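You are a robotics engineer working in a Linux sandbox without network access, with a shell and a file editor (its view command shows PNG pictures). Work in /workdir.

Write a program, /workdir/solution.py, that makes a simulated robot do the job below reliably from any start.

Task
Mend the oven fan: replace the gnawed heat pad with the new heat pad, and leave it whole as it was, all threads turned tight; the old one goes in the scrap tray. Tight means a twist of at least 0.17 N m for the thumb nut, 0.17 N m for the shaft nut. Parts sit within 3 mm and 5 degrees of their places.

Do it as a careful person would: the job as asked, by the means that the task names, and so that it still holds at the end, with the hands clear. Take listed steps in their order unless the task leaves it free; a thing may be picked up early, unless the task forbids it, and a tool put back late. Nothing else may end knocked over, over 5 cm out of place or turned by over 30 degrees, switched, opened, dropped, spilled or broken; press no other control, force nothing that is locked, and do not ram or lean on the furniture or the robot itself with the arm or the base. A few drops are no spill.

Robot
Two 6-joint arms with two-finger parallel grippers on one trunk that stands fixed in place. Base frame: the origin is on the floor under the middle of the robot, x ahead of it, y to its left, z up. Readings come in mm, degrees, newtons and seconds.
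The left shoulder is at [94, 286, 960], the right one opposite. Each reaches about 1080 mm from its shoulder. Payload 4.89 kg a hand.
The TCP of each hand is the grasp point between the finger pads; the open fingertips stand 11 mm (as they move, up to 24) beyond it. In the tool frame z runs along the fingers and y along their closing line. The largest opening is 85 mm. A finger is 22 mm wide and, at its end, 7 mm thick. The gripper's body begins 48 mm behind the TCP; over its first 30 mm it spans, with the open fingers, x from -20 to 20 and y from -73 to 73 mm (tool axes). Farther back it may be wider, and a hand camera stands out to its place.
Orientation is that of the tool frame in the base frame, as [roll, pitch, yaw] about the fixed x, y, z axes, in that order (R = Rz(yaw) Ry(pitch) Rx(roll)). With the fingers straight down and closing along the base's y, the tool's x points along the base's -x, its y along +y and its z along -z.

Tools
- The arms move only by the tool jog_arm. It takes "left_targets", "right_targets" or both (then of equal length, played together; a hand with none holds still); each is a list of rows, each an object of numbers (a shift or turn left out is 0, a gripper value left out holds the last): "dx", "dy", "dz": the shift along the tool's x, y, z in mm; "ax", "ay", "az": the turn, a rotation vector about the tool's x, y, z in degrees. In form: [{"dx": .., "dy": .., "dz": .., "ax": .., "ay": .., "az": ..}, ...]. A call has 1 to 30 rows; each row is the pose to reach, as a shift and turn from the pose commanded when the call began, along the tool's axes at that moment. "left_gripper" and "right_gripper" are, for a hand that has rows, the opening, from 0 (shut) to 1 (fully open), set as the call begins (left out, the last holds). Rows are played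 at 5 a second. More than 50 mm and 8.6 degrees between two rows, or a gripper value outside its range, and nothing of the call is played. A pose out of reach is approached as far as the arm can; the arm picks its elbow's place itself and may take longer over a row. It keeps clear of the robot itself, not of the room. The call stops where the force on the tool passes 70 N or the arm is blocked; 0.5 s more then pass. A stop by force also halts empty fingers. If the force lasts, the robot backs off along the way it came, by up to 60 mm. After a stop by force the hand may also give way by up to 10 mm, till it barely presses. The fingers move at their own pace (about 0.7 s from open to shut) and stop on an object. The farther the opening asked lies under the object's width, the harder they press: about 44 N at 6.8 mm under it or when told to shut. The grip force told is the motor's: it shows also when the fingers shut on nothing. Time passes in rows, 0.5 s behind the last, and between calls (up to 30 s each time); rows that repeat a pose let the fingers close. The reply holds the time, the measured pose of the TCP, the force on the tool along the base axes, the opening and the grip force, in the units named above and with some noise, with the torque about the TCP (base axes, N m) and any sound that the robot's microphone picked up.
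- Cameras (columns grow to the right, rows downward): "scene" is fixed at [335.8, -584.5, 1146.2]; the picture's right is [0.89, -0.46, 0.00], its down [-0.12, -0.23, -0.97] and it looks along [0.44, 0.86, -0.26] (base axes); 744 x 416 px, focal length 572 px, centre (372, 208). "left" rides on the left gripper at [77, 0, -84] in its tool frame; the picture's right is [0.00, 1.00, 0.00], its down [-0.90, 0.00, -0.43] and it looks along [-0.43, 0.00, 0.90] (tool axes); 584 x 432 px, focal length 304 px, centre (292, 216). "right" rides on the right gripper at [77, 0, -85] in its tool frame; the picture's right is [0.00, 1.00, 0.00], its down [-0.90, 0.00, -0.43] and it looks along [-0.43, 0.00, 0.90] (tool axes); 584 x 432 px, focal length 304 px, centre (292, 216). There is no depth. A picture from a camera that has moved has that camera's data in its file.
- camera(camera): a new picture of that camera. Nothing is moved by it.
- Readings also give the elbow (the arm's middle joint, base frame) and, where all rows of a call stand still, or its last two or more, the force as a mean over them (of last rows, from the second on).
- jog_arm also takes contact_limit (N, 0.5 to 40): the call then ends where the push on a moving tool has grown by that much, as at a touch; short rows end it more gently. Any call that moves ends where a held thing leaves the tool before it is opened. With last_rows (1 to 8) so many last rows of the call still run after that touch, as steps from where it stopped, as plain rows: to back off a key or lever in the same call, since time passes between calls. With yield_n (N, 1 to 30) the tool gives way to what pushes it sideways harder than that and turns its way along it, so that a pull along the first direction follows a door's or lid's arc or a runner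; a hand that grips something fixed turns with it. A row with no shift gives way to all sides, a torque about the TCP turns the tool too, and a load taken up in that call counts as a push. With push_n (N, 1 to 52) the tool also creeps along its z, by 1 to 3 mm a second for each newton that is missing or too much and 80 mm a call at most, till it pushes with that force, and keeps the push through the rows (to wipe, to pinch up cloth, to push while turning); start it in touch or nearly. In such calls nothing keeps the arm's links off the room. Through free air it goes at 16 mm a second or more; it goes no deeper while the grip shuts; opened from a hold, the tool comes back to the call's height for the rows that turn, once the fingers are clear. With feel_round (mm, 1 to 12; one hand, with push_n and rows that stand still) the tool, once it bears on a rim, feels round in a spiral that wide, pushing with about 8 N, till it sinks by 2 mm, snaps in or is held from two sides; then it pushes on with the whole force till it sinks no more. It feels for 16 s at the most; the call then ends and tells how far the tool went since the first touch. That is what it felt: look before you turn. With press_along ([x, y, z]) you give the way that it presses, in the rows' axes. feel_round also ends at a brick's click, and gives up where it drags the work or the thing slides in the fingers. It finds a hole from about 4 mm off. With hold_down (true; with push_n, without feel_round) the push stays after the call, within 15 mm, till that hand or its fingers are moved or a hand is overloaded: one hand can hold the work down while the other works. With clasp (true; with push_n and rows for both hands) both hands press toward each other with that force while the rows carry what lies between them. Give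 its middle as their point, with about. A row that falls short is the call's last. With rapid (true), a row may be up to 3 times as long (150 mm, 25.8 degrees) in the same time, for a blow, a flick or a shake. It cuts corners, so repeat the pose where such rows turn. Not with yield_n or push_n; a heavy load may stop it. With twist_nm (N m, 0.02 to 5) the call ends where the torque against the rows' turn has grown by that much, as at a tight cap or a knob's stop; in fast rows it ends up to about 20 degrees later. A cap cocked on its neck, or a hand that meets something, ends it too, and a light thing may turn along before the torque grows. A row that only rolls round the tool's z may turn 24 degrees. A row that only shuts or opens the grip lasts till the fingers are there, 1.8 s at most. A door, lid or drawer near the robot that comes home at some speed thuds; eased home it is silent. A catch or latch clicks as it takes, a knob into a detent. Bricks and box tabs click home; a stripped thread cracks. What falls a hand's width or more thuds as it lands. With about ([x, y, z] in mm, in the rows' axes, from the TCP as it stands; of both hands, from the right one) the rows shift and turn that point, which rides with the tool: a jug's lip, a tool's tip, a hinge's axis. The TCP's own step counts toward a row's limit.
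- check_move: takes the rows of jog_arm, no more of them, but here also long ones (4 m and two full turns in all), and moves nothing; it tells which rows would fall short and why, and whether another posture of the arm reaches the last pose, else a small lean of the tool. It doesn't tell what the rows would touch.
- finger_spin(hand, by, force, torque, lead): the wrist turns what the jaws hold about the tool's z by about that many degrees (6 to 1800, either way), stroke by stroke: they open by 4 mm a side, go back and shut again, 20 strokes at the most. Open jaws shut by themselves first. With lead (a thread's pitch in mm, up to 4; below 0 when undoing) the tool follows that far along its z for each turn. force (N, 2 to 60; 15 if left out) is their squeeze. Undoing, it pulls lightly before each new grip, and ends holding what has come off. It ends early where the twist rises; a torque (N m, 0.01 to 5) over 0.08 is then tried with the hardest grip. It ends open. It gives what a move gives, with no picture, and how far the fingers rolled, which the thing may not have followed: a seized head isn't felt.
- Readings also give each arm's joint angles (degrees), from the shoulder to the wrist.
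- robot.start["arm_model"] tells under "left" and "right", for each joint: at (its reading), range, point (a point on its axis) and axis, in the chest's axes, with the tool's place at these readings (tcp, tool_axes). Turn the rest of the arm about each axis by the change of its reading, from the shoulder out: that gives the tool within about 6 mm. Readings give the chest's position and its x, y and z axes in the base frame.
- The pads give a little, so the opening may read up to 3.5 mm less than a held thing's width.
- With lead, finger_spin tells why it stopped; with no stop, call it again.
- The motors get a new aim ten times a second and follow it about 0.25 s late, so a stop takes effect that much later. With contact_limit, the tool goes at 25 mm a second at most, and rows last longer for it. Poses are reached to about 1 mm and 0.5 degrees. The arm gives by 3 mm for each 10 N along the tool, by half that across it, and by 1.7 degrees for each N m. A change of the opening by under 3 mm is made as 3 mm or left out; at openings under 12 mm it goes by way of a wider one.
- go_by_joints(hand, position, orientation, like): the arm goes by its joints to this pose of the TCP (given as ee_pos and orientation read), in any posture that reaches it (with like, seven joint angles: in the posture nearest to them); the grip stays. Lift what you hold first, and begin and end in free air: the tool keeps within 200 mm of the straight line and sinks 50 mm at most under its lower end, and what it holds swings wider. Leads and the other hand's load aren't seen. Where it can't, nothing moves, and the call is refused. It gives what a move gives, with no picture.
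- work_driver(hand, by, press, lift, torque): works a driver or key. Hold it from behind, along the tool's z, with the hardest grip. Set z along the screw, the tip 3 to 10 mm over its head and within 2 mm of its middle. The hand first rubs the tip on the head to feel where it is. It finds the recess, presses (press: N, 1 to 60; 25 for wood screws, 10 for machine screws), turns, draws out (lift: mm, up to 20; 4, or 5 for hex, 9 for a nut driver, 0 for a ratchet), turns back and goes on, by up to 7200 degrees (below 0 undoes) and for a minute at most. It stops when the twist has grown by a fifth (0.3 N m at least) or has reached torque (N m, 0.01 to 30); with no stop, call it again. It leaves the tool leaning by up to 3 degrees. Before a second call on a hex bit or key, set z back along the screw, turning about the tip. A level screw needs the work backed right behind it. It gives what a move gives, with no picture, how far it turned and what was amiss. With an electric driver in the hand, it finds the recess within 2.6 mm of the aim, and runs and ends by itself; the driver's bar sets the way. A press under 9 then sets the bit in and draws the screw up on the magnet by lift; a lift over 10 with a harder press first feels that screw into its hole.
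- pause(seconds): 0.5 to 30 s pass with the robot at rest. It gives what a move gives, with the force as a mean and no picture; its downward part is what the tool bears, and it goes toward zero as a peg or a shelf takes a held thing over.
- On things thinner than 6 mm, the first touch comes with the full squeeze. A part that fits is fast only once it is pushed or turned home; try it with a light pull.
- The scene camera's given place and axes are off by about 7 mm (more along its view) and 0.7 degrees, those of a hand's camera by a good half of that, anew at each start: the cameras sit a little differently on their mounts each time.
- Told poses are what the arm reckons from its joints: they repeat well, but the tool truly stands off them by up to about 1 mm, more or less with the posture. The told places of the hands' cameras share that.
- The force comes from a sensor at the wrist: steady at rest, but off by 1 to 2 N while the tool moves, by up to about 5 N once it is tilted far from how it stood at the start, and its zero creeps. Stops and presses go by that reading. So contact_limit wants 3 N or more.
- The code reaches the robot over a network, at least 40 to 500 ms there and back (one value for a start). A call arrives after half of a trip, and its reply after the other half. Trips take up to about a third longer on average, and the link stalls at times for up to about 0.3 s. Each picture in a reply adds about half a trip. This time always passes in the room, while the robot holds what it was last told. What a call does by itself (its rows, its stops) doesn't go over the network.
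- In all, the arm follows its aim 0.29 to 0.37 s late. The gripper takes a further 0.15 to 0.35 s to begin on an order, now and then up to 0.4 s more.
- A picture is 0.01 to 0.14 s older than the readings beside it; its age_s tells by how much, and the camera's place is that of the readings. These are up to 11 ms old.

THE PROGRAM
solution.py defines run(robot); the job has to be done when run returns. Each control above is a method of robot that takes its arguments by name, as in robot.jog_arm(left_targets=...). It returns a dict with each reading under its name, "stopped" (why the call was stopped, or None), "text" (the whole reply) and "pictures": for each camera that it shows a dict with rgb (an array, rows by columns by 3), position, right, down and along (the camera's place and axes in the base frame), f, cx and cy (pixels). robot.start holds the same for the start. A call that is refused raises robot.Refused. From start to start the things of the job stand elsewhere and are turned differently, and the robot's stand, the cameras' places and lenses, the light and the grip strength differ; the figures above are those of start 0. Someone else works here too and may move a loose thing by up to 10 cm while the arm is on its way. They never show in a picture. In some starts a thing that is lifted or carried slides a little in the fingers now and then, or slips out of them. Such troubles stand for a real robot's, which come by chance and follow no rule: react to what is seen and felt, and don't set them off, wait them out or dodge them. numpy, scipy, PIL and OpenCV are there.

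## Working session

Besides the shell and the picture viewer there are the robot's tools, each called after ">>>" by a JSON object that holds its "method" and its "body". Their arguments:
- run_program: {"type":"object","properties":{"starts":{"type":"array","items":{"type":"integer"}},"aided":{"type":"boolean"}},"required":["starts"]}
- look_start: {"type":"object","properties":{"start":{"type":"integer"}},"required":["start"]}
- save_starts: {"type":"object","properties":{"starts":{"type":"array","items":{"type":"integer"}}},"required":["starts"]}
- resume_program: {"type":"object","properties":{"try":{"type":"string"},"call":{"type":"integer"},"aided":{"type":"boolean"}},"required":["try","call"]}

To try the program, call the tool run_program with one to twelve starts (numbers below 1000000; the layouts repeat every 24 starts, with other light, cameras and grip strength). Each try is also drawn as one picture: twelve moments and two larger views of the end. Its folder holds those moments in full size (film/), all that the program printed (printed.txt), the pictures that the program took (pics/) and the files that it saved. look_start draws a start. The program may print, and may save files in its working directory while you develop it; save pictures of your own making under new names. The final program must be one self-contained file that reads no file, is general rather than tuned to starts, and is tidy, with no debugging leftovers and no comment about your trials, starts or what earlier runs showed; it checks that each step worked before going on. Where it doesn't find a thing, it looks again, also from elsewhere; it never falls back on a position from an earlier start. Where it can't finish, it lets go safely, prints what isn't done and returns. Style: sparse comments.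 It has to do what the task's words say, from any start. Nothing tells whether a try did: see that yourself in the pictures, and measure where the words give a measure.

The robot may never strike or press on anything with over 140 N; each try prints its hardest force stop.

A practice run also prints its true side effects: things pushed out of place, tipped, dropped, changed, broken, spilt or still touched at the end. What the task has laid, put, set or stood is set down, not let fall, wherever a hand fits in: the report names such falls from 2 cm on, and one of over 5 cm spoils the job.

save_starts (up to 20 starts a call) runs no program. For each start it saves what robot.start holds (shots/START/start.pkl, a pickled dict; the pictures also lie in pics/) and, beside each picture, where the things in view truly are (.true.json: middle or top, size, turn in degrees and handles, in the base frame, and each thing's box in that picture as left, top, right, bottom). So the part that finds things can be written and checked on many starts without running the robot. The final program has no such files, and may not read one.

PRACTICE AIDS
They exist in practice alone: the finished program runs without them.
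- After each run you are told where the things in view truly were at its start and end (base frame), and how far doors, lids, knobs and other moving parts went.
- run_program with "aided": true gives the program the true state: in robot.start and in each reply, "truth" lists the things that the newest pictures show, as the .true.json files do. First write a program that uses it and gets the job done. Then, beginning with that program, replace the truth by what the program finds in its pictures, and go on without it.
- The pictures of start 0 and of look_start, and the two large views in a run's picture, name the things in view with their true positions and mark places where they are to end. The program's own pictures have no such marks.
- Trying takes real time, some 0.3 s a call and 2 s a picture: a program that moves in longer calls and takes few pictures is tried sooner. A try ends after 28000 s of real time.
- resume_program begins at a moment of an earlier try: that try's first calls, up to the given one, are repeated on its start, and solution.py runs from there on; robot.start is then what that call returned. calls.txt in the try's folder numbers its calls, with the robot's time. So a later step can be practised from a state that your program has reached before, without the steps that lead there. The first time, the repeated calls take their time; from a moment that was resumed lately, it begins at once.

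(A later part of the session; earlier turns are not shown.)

View /workdir/m.png

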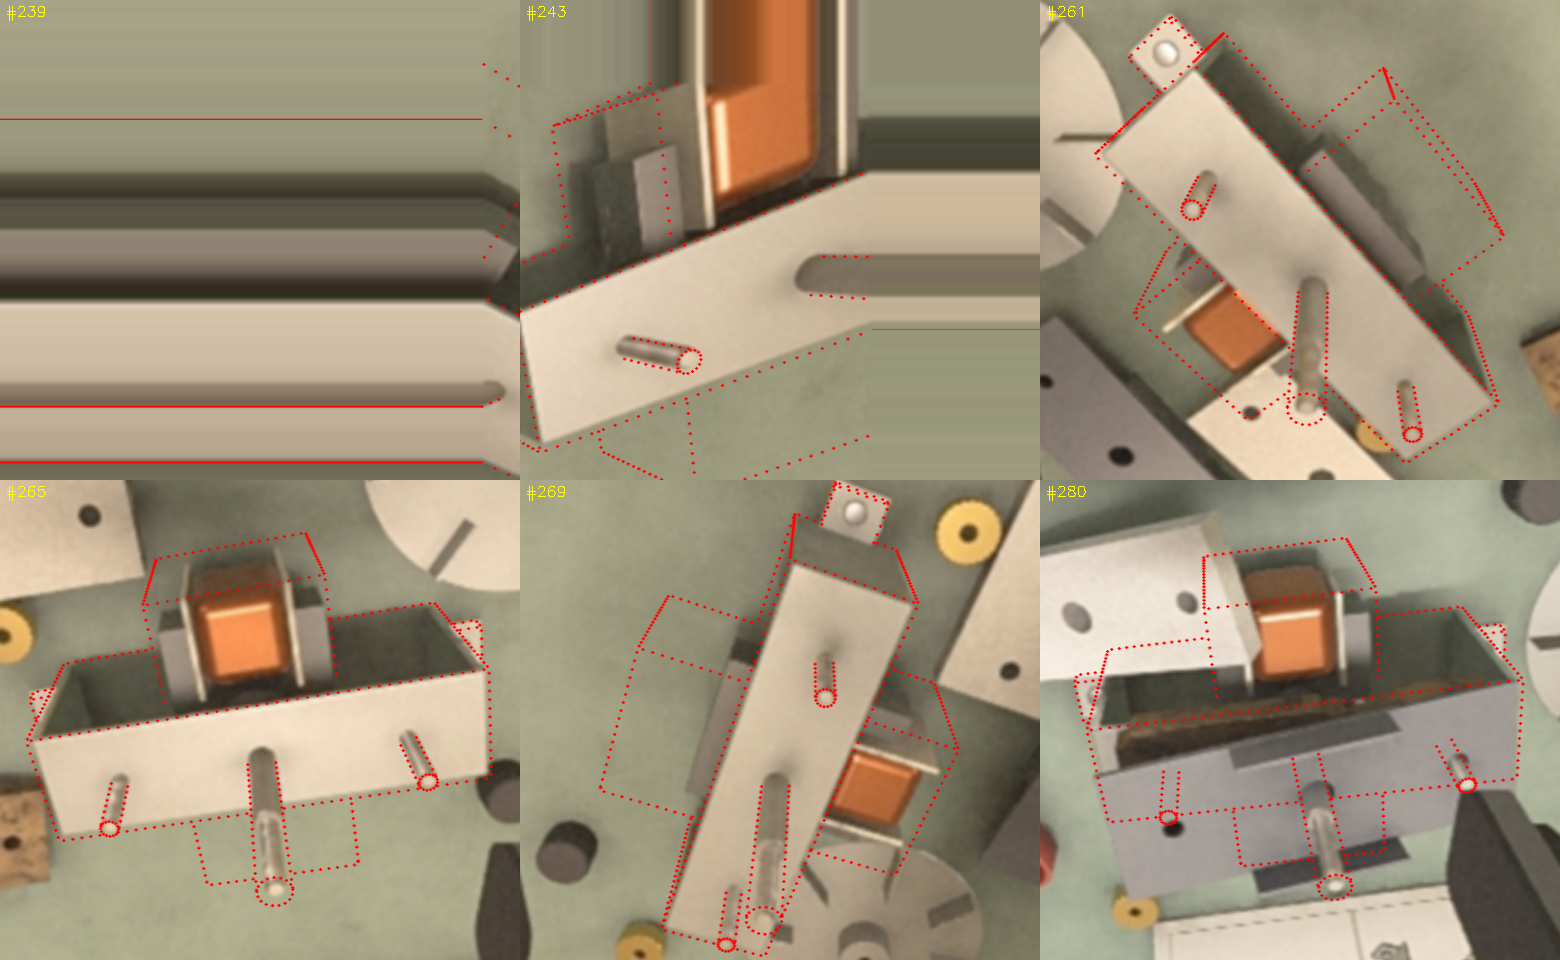

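```bash
cd /workdir; ls; cat build.sh; wc -l src/*; cat src/a_geometry.py src/b_parts.py
```

```text
__pycache__
base.py
build.sh
cal0.py
col.py
dv.py
ev.py
exp1.py
exp2.py
m.png
m2.py
meas.py
mont.py
pics
runs
sheet.py
sheet_left0.png
sheet_left1.png
sheet_right0.png
sheet_right1.png
sheet_scene0.png
sheet_scene1.png
shots
sm.py
solution.py
src
start0
t1.py
t2.py
t3.py
t4.py
t5.py
t6.py
t7.py
#!/bin/bash
cd /workdir; cat src/[a-e]_*.py > solution.py
if [ "$1" != final ]; then cat src/z_dev.py >> solution.py; fi
python -m py_compile solution.py && wc -l solution.py
  150 src/a_geometry.py
   70 src/b_parts.py
  212 src/c_vision.py
  119 src/d_arm.py
  628 src/e_job.py
   83 src/z_dev.py
 1262 total
"""Replace the heat pad of the oven fan. Lengths are in mm, angles in degrees."""
from dataclasses import dataclass
from functools import cached_property, partial

import cv2
import numpy as np
from scipy.spatial.transform import Rotation

UP = np.array([0.0, 0.0, 1.0])


class Unfinished(Exception):
    pass


# Geometry

def frame(x=0.0, y=0.0, z=0.0, yaw=0.0, pitch=0.0, roll=0.0):
    pose = np.eye(4)
    pose[:3, :3] = Rotation.from_euler('xyz', [roll, pitch, yaw], degrees=True).as_matrix()
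    pose[:3, 3] = x, y, z
    return pose


def twist(step):
    """The pose of a shift followed by a rotation vector."""
    pose = frame(*step[:3])
    pose[:3, :3] = Rotation.from_rotvec(step[3:], degrees=True).as_matrix()
    return pose


def untwist(pose):
    return np.r_[pose[:3, 3], Rotation.from_matrix(pose[:3, :3]).as_rotvec(degrees=True)]


def pointing_down(x=0.0, y=0.0, z=0.0, yaw=0.0, tilt=0.0):
    return frame(x, y, z, yaw, 180 - tilt)


def apply(pose, points):
    return points @ pose[:3, :3].T + pose[:3, 3]


def raised(pose, by):
    return frame(z=by) @ pose


def yaw_of(pose):
    return np.degrees(np.arctan2(-pose[0, 1], pose[1, 1]))


def lean_of(pose):
    return np.degrees(np.arccos(min(1.0, abs(pose[2, 2]))))


def apart(a, b):
    return np.hypot(*(a[:2, 3] - b[:2, 3]))


def wrap(angle, period=360):
    return (angle + period / 2) % period - period / 2


inverse = np.linalg.inv


def ridge(heights):
    """The indices at which a string stretched over the heights bends."""
    corners = [0]
    while corners[-1] < len(heights) - 1:
        rises = heights[corners[-1] + 1:] - heights[corners[-1]]
        slopes = rises / np.arange(1, len(rises) + 1)
        corners.append(corners[-1] + 1 + np.flatnonzero(slopes > slopes.max() - 0.2)[-1])
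    return corners


def circle(radius, x=0.0):
    angles = np.linspace(0, 2 * np.pi, int(np.clip(3.5 * radius, 16, 96)), endpoint=False)
    return np.c_[x + radius * np.cos(angles), radius * np.sin(angles)]


def rectangle(length, width, x=0.0, y=0.0, yaw=0.0):
    corners = np.array([[1, 1], [-1, 1], [-1, -1], [1, -1]]) * [length / 2, width / 2] + [x, y]
    return corners @ frame(yaw=yaw)[:2, :2].T


def at_height(outline, z):
    return np.c_[outline, np.full(len(outline), float(z))]


class Shape:
    """Convex prisms (outline, low, high) and flat marks (outline, height) such as holes."""

    def __init__(self, prisms, marks=()):
        self.prisms, self.marks = list(prisms), list(marks)
        self.planes, self.corners, lines = [], [], []
        for outline, low, high in self.prisms:
            sides = np.roll(outline, -1, 0) - outline
            normals = np.c_[sides[:, 1], -sides[:, 0]] / np.hypot(*sides.T)[:, None]
            walls = np.c_[at_height(normals, 0), -(normals * outline).sum(1)]
            self.planes.append(np.vstack([walls, [0, 0, 1, -high], [0, 0, -1, low]]))
            self.corners.append(np.vstack([at_height(outline, low), at_height(outline, high)]))
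            if len(outline) == 4:
                lines += zip(at_height(outline, low), at_height(outline, high))
        loops = [(o, z) for o, low, high in self.prisms for z in (low, high)] + self.marks
        for outline, z in loops:
            lines += zip(at_height(outline, z), at_height(np.roll(outline, -1, 0), z))
        self.samples = self.sample(lines)

    @staticmethod
    def sample(lines):
        samples = [np.zeros((0, 6))]
        for start, end in lines:
            length = np.linalg.norm(end - start)
            if length > 1.0:
                count = max(1, round(length / 3.5))
                points = start + np.outer((np.arange(count) + 0.5) / count, end - start)
                samples.append(np.c_[points, np.tile((end - start) / length, (count, 1))])
        return np.vstack(samples)

    def under(self, other, x=0.0, z=0.0):
        """This shape with another one standing on it."""
        return Shape(self.prisms + [(o + [x, 0], a + z, b + z) for o, a, b in other.prisms],
                     self.marks + [(o + [x, 0], a + z) for o, a in other.marks])

    def hides(self, points, eye):
        hidden = np.zeros(len(points), bool)
        for planes in self.planes:
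            height = points @ planes[:, :3].T + planes[:, 3] + 0.25
            rate = (eye - points) @ planes[:, :3].T + 1e-9
            enter = np.where(rate < 0, -height / rate, 0).max(1)
            leave = np.where(rate > 0, -height / rate, 1).min(1)
            hidden |= enter < leave
        return hidden

    def edges(self, eye):
        """Points and tangents of the edges that show from the eye."""
        flanks = []
        for (outline, low, high), planes in zip(self.prisms, self.planes):
            if len(outline) > 4:
                facing = planes[:-2, :3] @ eye + planes[:-2, 3] > 0
                rim = outline[facing != np.roll(facing, 1)]
                flanks += zip(at_height(rim, low), at_height(rim, high))
        samples = np.vstack([self.samples, self.sample(flanks)])
        samples = samples[~self.hides(samples[:, :3], eye)]
        return samples[:, :3], samples[:, 3:]

    def distance(self, points):
        return np.min([(points @ p[:, :3].T + p[:, 3]).max(1) for p in self.planes], axis=0)


# The parts, each with its origin in the middle of its underside

STUD = 52.0
STUD_TOP, SHAFT_TOP = 99.0, 140.0
PITCH, THREAD = 1.0, 6.0


def bores(middle, outer, z):
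    return [(circle(outer, -STUD), z), (circle(middle), z), (circle(outer, STUD), z)]


PAD = Shape([(rectangle(135.8, 53.9), 0, 12.8)], bores(6.9, 4.45, 12.8))
PLATE = Shape([(rectangle(147.6, 55.8), 0, 2.8)] + [(rectangle(55.6, 1.8, y=y), 2.8, 15.8) for y in (-27, 27)],
              bores(6.55, 4.25, 2.8))
THUMB_NUT = Shape([(circle(12.3), 4.3, 13.5), (circle(7), 0, 4.3)], [(circle(3.6), 13.6), (circle(3.6), 0)])
IMPELLER = Shape([(circle(63.6), 0, 1.2), (circle(13.3), 1.2, 18)]
                 + [(rectangle(25, 1, x=50.6, yaw=a), 1.2, 14.6) for a in range(0, 360, 45)],
                 [(circle(3.6), 18)])
SHAFT_NUT = Shape([(circle(12.7), 0.5, 17.2)])
TRAY = Shape([(rectangle(178, 118), 0, 25)])
ROTOR = IMPELLER.under(SHAFT_NUT, z=18)
CLAMP = PLATE.under(THUMB_NUT, -STUD, 3).under(THUMB_NUT, STUD, 3)
BRACKET = Shape([(rectangle(196, 22), 0, 8), (rectangle(162, 44), 0, 70), (rectangle(62, 122), 0, 60),
                 (circle(3, -STUD), 0, STUD_TOP), (circle(3, STUD), 0, STUD_TOP), (circle(5), 0, SHAFT_TOP)])

# Bounds on log(G/R), log(G/B) and log brightness, all taken relative to the bench top.
COLOURS = {
    'bench': ((-0.055, -0.07, -1.3), (0.1, 0.12, 0.3)),
    'white': ((-0.22, -0.3, 0.1), (0.05, 0.03, 2)),
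    'light': ((-0.2, -0.25, -0.45), (-0.06, 0.04, 2)),
    'grey': ((-0.2, -0.25, -1.1), (-0.06, 0.0, 0.4)),
    'black': ((-0.25, -0.2, -3), (-0.06, 0.08, -0.42)),
    'brass': ((-0.55, 0.36, -1.5), (-0.15, 1.2, 2)),
    'brown': ((-0.5, 0.03, -1.6), (-0.17, 0.38, 0.1)),
    'red': ((-1.5, -0.2, -2), (-0.55, 0.2, 0.3)),
}


@dataclass(eq=False)
class Part:
    name: str
    shape: Shape
    colour: str
    period: float           # its symmetry about the upright; 0 if it is round
    width: float = 0.0      # where it is gripped
    grip: float = 0.0       # height of the fingertips over its underside
    offset: float = 0.0     # its seat along the bracket,
    level: float = 0.0      # and over the bench
    pose: np.ndarray = None
    fitted: bool = True

    @property
    def is_nut(self):
        return self.period == 0

    @property
    def guide(self):
        """Height of the pin that it goes over."""
        return STUD_TOP if self.offset else SHAFT_TOP

    @property
    def opening(self):
        return self.width + (20 if self.period == 180 else 15)

    @property
    def room(self):
        """Discs (x, radius) that it needs on the bench, fingers included."""
        return {0: [(0, 40)], 45: [(0, 78)], 180: [(-48, 48), (0, 58), (48, 48)]}[self.period]
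```

```bash
cd /workdir; cat src/c_vision.py src/d_arm.py
```

```text
# Vision

def fingertip(width):
    """How far the fingertips stand beyond the TCP."""
    return np.sqrt(57.15 ** 2 - (width / 2 - 5.3) ** 2) - 32.6


def mirrored(corners):
    return [np.array([(sx * x, sy * y, z) for x, y, z in corners for sx in (-1, 1)]) for sy in (-1, 1)]


def finger_hulls(width):
    inner, tip = width / 2, fingertip(width)
    pads = [(11, inner + y, tip + z) for y in (0, 8) for z in (0, -38)]
    backs = [(9, inner + 7, tip - 3), (9, inner + 13, tip - 6), (13, inner + 7, tip - 42), (13, inner + 20, tip - 42)]
    links = [(19, inner + 1, tip - 42), (14, inner + 20, tip - 38), (14, inner + 36, tip - 54),
             (20, 0, -72), (20, 73, -70)]
    return mirrored(pads) + mirrored(backs) + mirrored(links)


CELL = 2.5
PLAN_CORNER, PLAN_SIZE = np.array([350.0, -800.0]), (380, 640)


def to_cells(points):
    return (np.asarray(points)[..., :2] - PLAN_CORNER) / CELL


def polygon(outline, margin=0.0):
    """A square kernel that holds the outline, grown by a margin."""
    half = int((np.hypot(*outline.T).max() + 14) / CELL)
    kernel = np.zeros((2 * half + 1, 2 * half + 1), np.uint8)
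    cv2.fillConvexPoly(kernel, np.round(outline / CELL + half).astype(np.int32), 1)
    return (cv2.distanceTransform(1 - kernel, cv2.DIST_L2, 3) * CELL <= margin).astype(np.float32)


def mean_over(plan, kernel):
    return cv2.filter2D(plan, -1, kernel / kernel.sum(), borderType=cv2.BORDER_CONSTANT)


def peaks(score, least, count=4):
    """The best places on a plan, as (cell, position)."""
    rows, columns = np.nonzero((score >= cv2.dilate(score, np.ones((13, 13)))) & (score > least))
    best = np.argsort(-score[rows, columns])[:count]
    return [((r, c), PLAN_CORNER + CELL * np.array([c, r])) for r, c in zip(rows[best], columns[best])]


class View:
    """A picture from a hand camera. The mount corrects the camera's told pose."""

    def __init__(self, picture, tool, width, mount):
        self.told = np.eye(4)
        self.told[:3] = np.array([picture[key] for key in ('right', 'down', 'along', 'position')]).T
        self.focal = picture['f']
        self.centre = np.array([picture['cx'], picture['cy']]) - 0.5
        self.tool, self.width = tool, width
        self.image = cv2.GaussianBlur(picture['rgb'].astype(np.float32), (0, 0), 0.7)
        self.set_mount(mount)

    def set_mount(self, mount):
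        self.camera = self.told @ mount
        self.clear = np.ones(self.image.shape[:2], np.float32)
        self.cover(finger_hulls(self.width), self.tool)

    def cover(self, hulls, pose):
        for hull in hulls:
            outline = cv2.convexHull(self.project(apply(pose, hull)).round().astype(np.int32))
            cv2.fillConvexPoly(self.clear, outline, 0)
            cv2.polylines(self.clear, [outline], True, 0, 4)

    def project(self, points):
        local = apply(inverse(self.camera), points)
        return local[..., :2] / np.maximum(local[..., 2:], 5.0) * self.focal + self.centre

    @staticmethod
    def read(image, pixels):
        return cv2.remap(image, pixels.astype(np.float32), None, cv2.INTER_LINEAR)

    @cached_property
    def tones(self):
        logs = np.log(cv2.GaussianBlur(self.image, (0, 0), 1.0) + 4)
        tones = np.dstack([logs[..., 1] - logs[..., 0], logs[..., 1] - logs[..., 2], logs.mean(2)])
        lit = tones[self.image[..., 1] > min(45, np.median(self.image[..., 1]))]
        greenest = lit[lit[:, 0] > np.percentile(lit[:, 0], 92) - 0.04]
        return tones - np.median(greenest, 0)

    def coloured(self, colour, shaded=False):
        low, high = COLOURS[colour]
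        if shaded:
            low, high = np.add(low, (0, 0, -0.45)), np.add(high, (0, 0.04, 0))
        return ((self.tones > low) & (self.tones < high)).all(2).astype(np.float32)

    def plan(self, image, z):
        """An image laid out on the level plane at height z; zero where that isn't seen."""
        lens = np.array([[self.focal, 0, self.centre[0]], [0, self.focal, self.centre[1]], [0, 0, 1]])
        cells = np.array([[CELL, 0, PLAN_CORNER[0]], [0, CELL, PLAN_CORNER[1]], [0, 0, z], [0, 0, 1]])
        return cv2.warpPerspective(image * self.clear, lens @ inverse(self.camera)[:3] @ cells, PLAN_SIZE,
                                   flags=cv2.INTER_LINEAR | cv2.WARP_INVERSE_MAP)

    def spot(self, part, floor):
        """Likely poses of a part that stands alone at the height of the floor."""
        outline, low, high = part.shape.prisms[0]
        own = self.coloured(part.colour)
        ground = np.maximum(self.coloured('bench'), self.coloured('red'))
        inside, around = (self.plan(image, floor + (low + 2 * high) / 3) for image in (2 * own - 1, ground - 2 * own))
        yaws = np.arange(0, 180, 6) if part.period == 180 else [0]
        scores = []
        for yaw in yaws:
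            turned = outline @ frame(yaw=yaw)[:2, :2].T
            scores.append(2 * mean_over(inside, polygon(turned))
                          + mean_over(around, polygon(turned, 13) - polygon(turned, 5)))
        scores = np.array(scores)
        return [frame(*at, floor, yaws[scores[:, row, column].argmax()])
                for (row, column), at in peaks(scores.max(0), 1.1)]

    def share(self, part, pose):
        """How much of the part's outline at this pose has the part's colour."""
        outline, _, high = part.shape.prisms[0]
        mask = np.zeros(self.clear.shape, np.uint8)
        cv2.fillConvexPoly(mask, self.project(apply(pose, at_height(0.9 * outline, high))).astype(np.int32), 1)
        mask = mask * self.clear
        return (self.coloured(part.colour, True) * mask).sum() / max(mask.sum(), 30)

    def match_edges(self, shape, pose, blur):
        """Per visible edge point: its offset to a picture edge, a weight, and the offset's derivatives."""
        to_camera = inverse(self.camera) @ pose
        points, tangents = shape.edges(inverse(to_camera)[:3, 3])
        pixels = self.project(apply(pose, points))
        along = self.project(apply(pose, points + tangents)) - pixels
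        keep = (self.read(self.clear, pixels[None])[0] > 0.99) & (np.hypot(*along.T) > 0.1)
        keep &= (abs(pixels - self.centre) < self.centre - 4).all(1)
        if not keep.any():
            return np.zeros(0), np.zeros(0), np.zeros((0, 12))
        points, pixels, along = points[keep], pixels[keep], along[keep]
        along /= np.hypot(*along.T)[:, None]
        across = np.c_[-along[:, 1], along[:, 0]]
        reach = np.ceil(2.5 * blur + 2)
        steps = np.arange(-reach, reach + 0.1, 0.5)
        lines = pixels[:, None] + steps[None, :, None] * across[:, None]
        profile = sum(self.read(self.image, lines + k * along[:, None]) for k in (-1, 0, 1)) / 3
        slope = np.sqrt(((profile[:, 2:] - profile[:, :-2]) ** 2).mean(2))
        slope *= self.read(self.clear, lines[:, 1:-1]) > 0.99
        before, here, after = slope[:, :-2], slope[:, 1:-1], slope[:, 2:]
        offsets = steps[2:-2] + 0.25 * (before - after) / np.minimum(before - 2 * here + after, -1e-6)
        strength = np.where((here >= before) & (here > after), here ** 2 / (here ** 2 + 5.0 ** 2), 0)
        weights = strength * np.exp(-0.5 * (offsets / blur) ** 2)
        best = np.arange(len(points)), weights.argmax(1)
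        local = apply(to_camera, points)
        push = np.c_[across, -(across * local[:, :2]).sum(1) / local[:, 2]] * self.focal / local[:, 2:]
        own = push @ to_camera[:3, :3]
        rates = np.c_[own, np.radians(np.cross(points, own)), -push, -np.radians(np.cross(local, push))]
        return np.clip(offsets[best], -reach, reach), weights[best], rates


ROUND = (30, 30, 0, 0, 0, 0)
FLAT = (30, 30, 0, 0, 0, 30)
LEVEL = (30, 30, 30, 0, 0, 30)


def fit(views, shape, pose, slack=FLAT, reach=6.0, calibrate=False):
    """Move the shape onto the pictures' edges, as far as the slack of each of its six motions allows.

    Returns its pose, the share of its edges that were found, and the cameras' mount.
    """
    slack = np.r_[slack, np.array([3, 3, 3, 0.4, 0.4, 0.4]) * calibrate]
    free = slack > 0
    mount = inverse(views[0].told) @ views[0].camera
    moved = np.r_[np.zeros(6), untwist(mount)]
    for blur in np.r_[np.geomspace(reach, 0.8, 9), 0.8, 0.8]:
        matches = [view.match_edges(shape, pose, blur) for view in views]
        offsets, weights, rates = (np.concatenate(column) for column in zip(*matches))
        rates, stiffness = rates[:, free], (blur / slack[free]) ** 2
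        step = np.zeros(12)
        step[free] = np.linalg.solve(rates.T * weights @ rates + np.diag(stiffness),
                                     rates.T @ (weights * offsets) - stiffness * moved[free])
        moved += step
        pose = pose @ twist(step[:6])
        if calibrate:
            mount = mount @ twist(step[6:])
            for view in views:
                view.set_mount(mount)
    return pose, weights.sum() / max(len(weights), 40), mount


def best_of(views, shape, poses, blur=2.0):
    def support(pose):
        weights = np.concatenate([view.match_edges(shape, pose, blur)[1] for view in views])
        return weights.sum() / max(len(weights), 40)
    return max(poses, key=support)


def best_turn(views, shape, pose, period):
    return best_of(views, shape, [pose @ frame(yaw=yaw) for yaw in np.arange(-period / 2, period / 2, 3)])


def spot_rotor(view):
    """The pose of the impeller under its black nut, at whatever height, and how well it fits."""
    light, black = view.coloured('light'), view.coloured('black')
    disc, nut = polygon(circle(60)), polygon(circle(9))
    guesses = []
    for z in range(700, 1001, 20):
        nuts = view.plan(black, z + 30)
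        score = mean_over(view.plan(light, z), disc) * mean_over(nuts, nut) * (1 - mean_over(nuts, disc))
        score *= 0.25 + mean_over(view.plan(1 - light, z), polygon(circle(66), 12) - polygon(circle(66)))
        guesses += [(score[cell], frame(*at, z)) for cell, at in peaks(score, 0.08, 2)]
    found = []
    for _, pose in sorted(guesses, key=lambda guess: -guess[0])[:10]:
        pose = fit([view], ROTOR, pose, (30, 30, 30, 0, 0, 0), 8)[0]
        found.append(fit([view], ROTOR, best_turn([view], ROTOR, pose, 45), LEVEL, 4)[:2])
    return max(found, key=lambda result: result[1], default=(None, 0))


# The arm

ROW_KEYS = ('dx', 'dy', 'dz', 'ax', 'ay', 'az')
FULL_OPENING = 85.0
MAX_SWING = 158.0
MAX_STRETCH = 811.0
HAND_BODY = np.vstack([[(x, y, -48) for x in (-20, 20) for y in np.linspace(-73, 73, 9)],
                       [(x, y, -66) for x in (50, 77, 102) for y in (-28, 0, 28)],
                       at_height(circle(48)[::6], -78), at_height(circle(55)[::6], -150)])


class Arm:
    def __init__(self, robot, hand):
        self.robot, self.hand = robot, hand
        self.side = 1 if hand == 'left' else -1
        start = robot.start
        self.base = start['chest position'] + np.array(start['arm_model'][hand]['point'][0]) @ start['chest axes']
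        self.mount = np.eye(4)
        self.read(start)
        self.home = self.aim = self.tool

    def read(self, reply):
        roll, pitch, yaw = reply[f'{self.hand}_orientation']
        self.tool = frame(*reply[f'{self.hand}_ee_pos'], yaw, pitch, roll)
        self.force = np.array(reply[f'{self.hand}_ft_force'])
        self.moment = reply[f'{self.hand}_moment'][2]
        self.width = reply[f'{self.hand}_width']
        self.stopped = reply['stopped']

    def look(self):
        picture = self.robot.camera(camera=self.hand)['pictures'][self.hand]
        return View(picture, self.tool, self.width, self.mount)

    def bearing(self, pose):
        x, y, _ = pose[:3, 3] - self.base
        return np.degrees(np.arctan2(y, x))

    def swing(self, pose):
        """How far the wrist is turned from the middle of its range."""
        return wrap(yaw_of(pose) - self.bearing(pose))

    def stretch(self, pose):
        """The span of upper arm and forearm that the pose needs."""
        x, y, z = pose[:3, 3] - 242 * pose[:3, 2] - self.base
        return np.hypot(np.sqrt(max(x * x + y * y - 134 ** 2, 0)) - 100, z)

    def within_reach(self, pose, headroom=0.0):
        """The pose, leaned outward if the arm is too short for it."""
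        pivot = frame(*pose[:3, 3], self.bearing(pose))
        for lean in range(0, 41, 2):
            leaned = pivot @ frame(pitch=-lean) @ inverse(pivot) @ pose
            if self.stretch(raised(leaned, headroom)) < MAX_STRETCH:
                break
        return leaned

    def jog(self, steps, width=None, **options):
        options[f'{self.hand}_targets'] = [dict(zip(ROW_KEYS, map(float, step))) for step in steps]
        if width is not None:
            options[f'{self.hand}_gripper'] = float(np.clip(width / FULL_OPENING, 0, 1))
        self.read(self.robot.jog_arm(**options))
        # Rows count from the commanded pose, which is followed here and nudged toward the readings.
        self.aim = self.aim @ twist(steps[-1])
        error = untwist(inverse(self.aim) @ self.tool)
        if self.stopped or 'push_n' in options or np.linalg.norm(error[:3]) > 12:
            self.aim = self.tool
        elif np.linalg.norm(self.force) < 3.5:
            self.aim = self.aim @ twist(0.3 * error)

    def grip(self, width):
        self.jog([np.zeros(6)], width)

    def path(self, start, goal, step):
        """Poses along a straight line, with the wrist turning the way that its range allows."""
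        yaws = [self.bearing(pose) + self.swing(pose) for pose in (start, goal)]
        first, last = (frame(yaw=-yaw) @ frame(*-pose[:3, 3]) @ pose for yaw, pose in zip(yaws, (start, goal)))
        lean, shift, turn = untwist(inverse(first) @ last), goal[:3, 3] - start[:3, 3], yaws[1] - yaws[0]
        count = int(max(np.linalg.norm(shift) / step, (abs(turn) + np.linalg.norm(lean)) / 8)) + 1
        return [frame(*(start[:3, 3] + part * shift), yaws[0] + part * turn) @ first @ twist(part * lean)
                for part in np.arange(1, count + 1) / count]

    def follow(self, poses, width=None, **options):
        """Returns whether the last pose was reached without a stop."""
        while poses:
            steps = [untwist(inverse(self.aim) @ pose) for pose in poses[:30]]
            count = next((i for i, step in enumerate(steps) if np.linalg.norm(step[3:]) > 165), len(steps))
            self.jog(steps[:count], width, **options)
            if self.stopped:
                return False
            poses = poses[count:]
        return True

    def move(self, goal, width=None, step=30.0, **options):
        return self.follow(self.path(self.aim, goal, step), width, **options)

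    def rise(self, by, step=20.0):
        return self.move(self.within_reach(raised(self.aim, by)), step=step)

    def lower(self, goal, force=5.0, slow=10.0):
        """Go down to the goal, slowly at the end. Returns whether something was touched."""
        above = raised(goal, np.clip(self.aim[2, 3] - goal[2, 3], 0, slow))
        return not self.follow(self.path(self.aim, above, 5) + self.path(above, goal, 1.8), contact_limit=force)

    def roll(self, angle, rise, pace=23, **options):
        """Turn about the tool's axis, anticlockwise from above, while rising."""
        count = int(abs(angle) / pace) + 1
        self.jog(np.linspace(0, (0, 0, -rise, 0, 0, -angle), count + 1)[1:], **options)

    def hop_to(self, goal, lift=13.0):
        """Lift, turn about the tool's axis and come down at the goal."""
        angle = self.swing(goal) - self.swing(self.aim)
        end = np.r_[untwist(inverse(self.aim) @ goal)[:3], 0, 0, -angle]
        up = np.array([0, 0, -lift, 0, 0, 0])
        turn = np.linspace(up, end + up, int(abs(angle) / 23) + 2)
        self.jog([up, *turn, end + up, end + up / 2, end])
        if self.stopped:
            raise Unfinished(f'the hand was stopped while changing its grip ({self.stopped})')
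        if np.abs(untwist(inverse(self.aim) @ goal)).max() > 0.5:
            self.move(goal)
```

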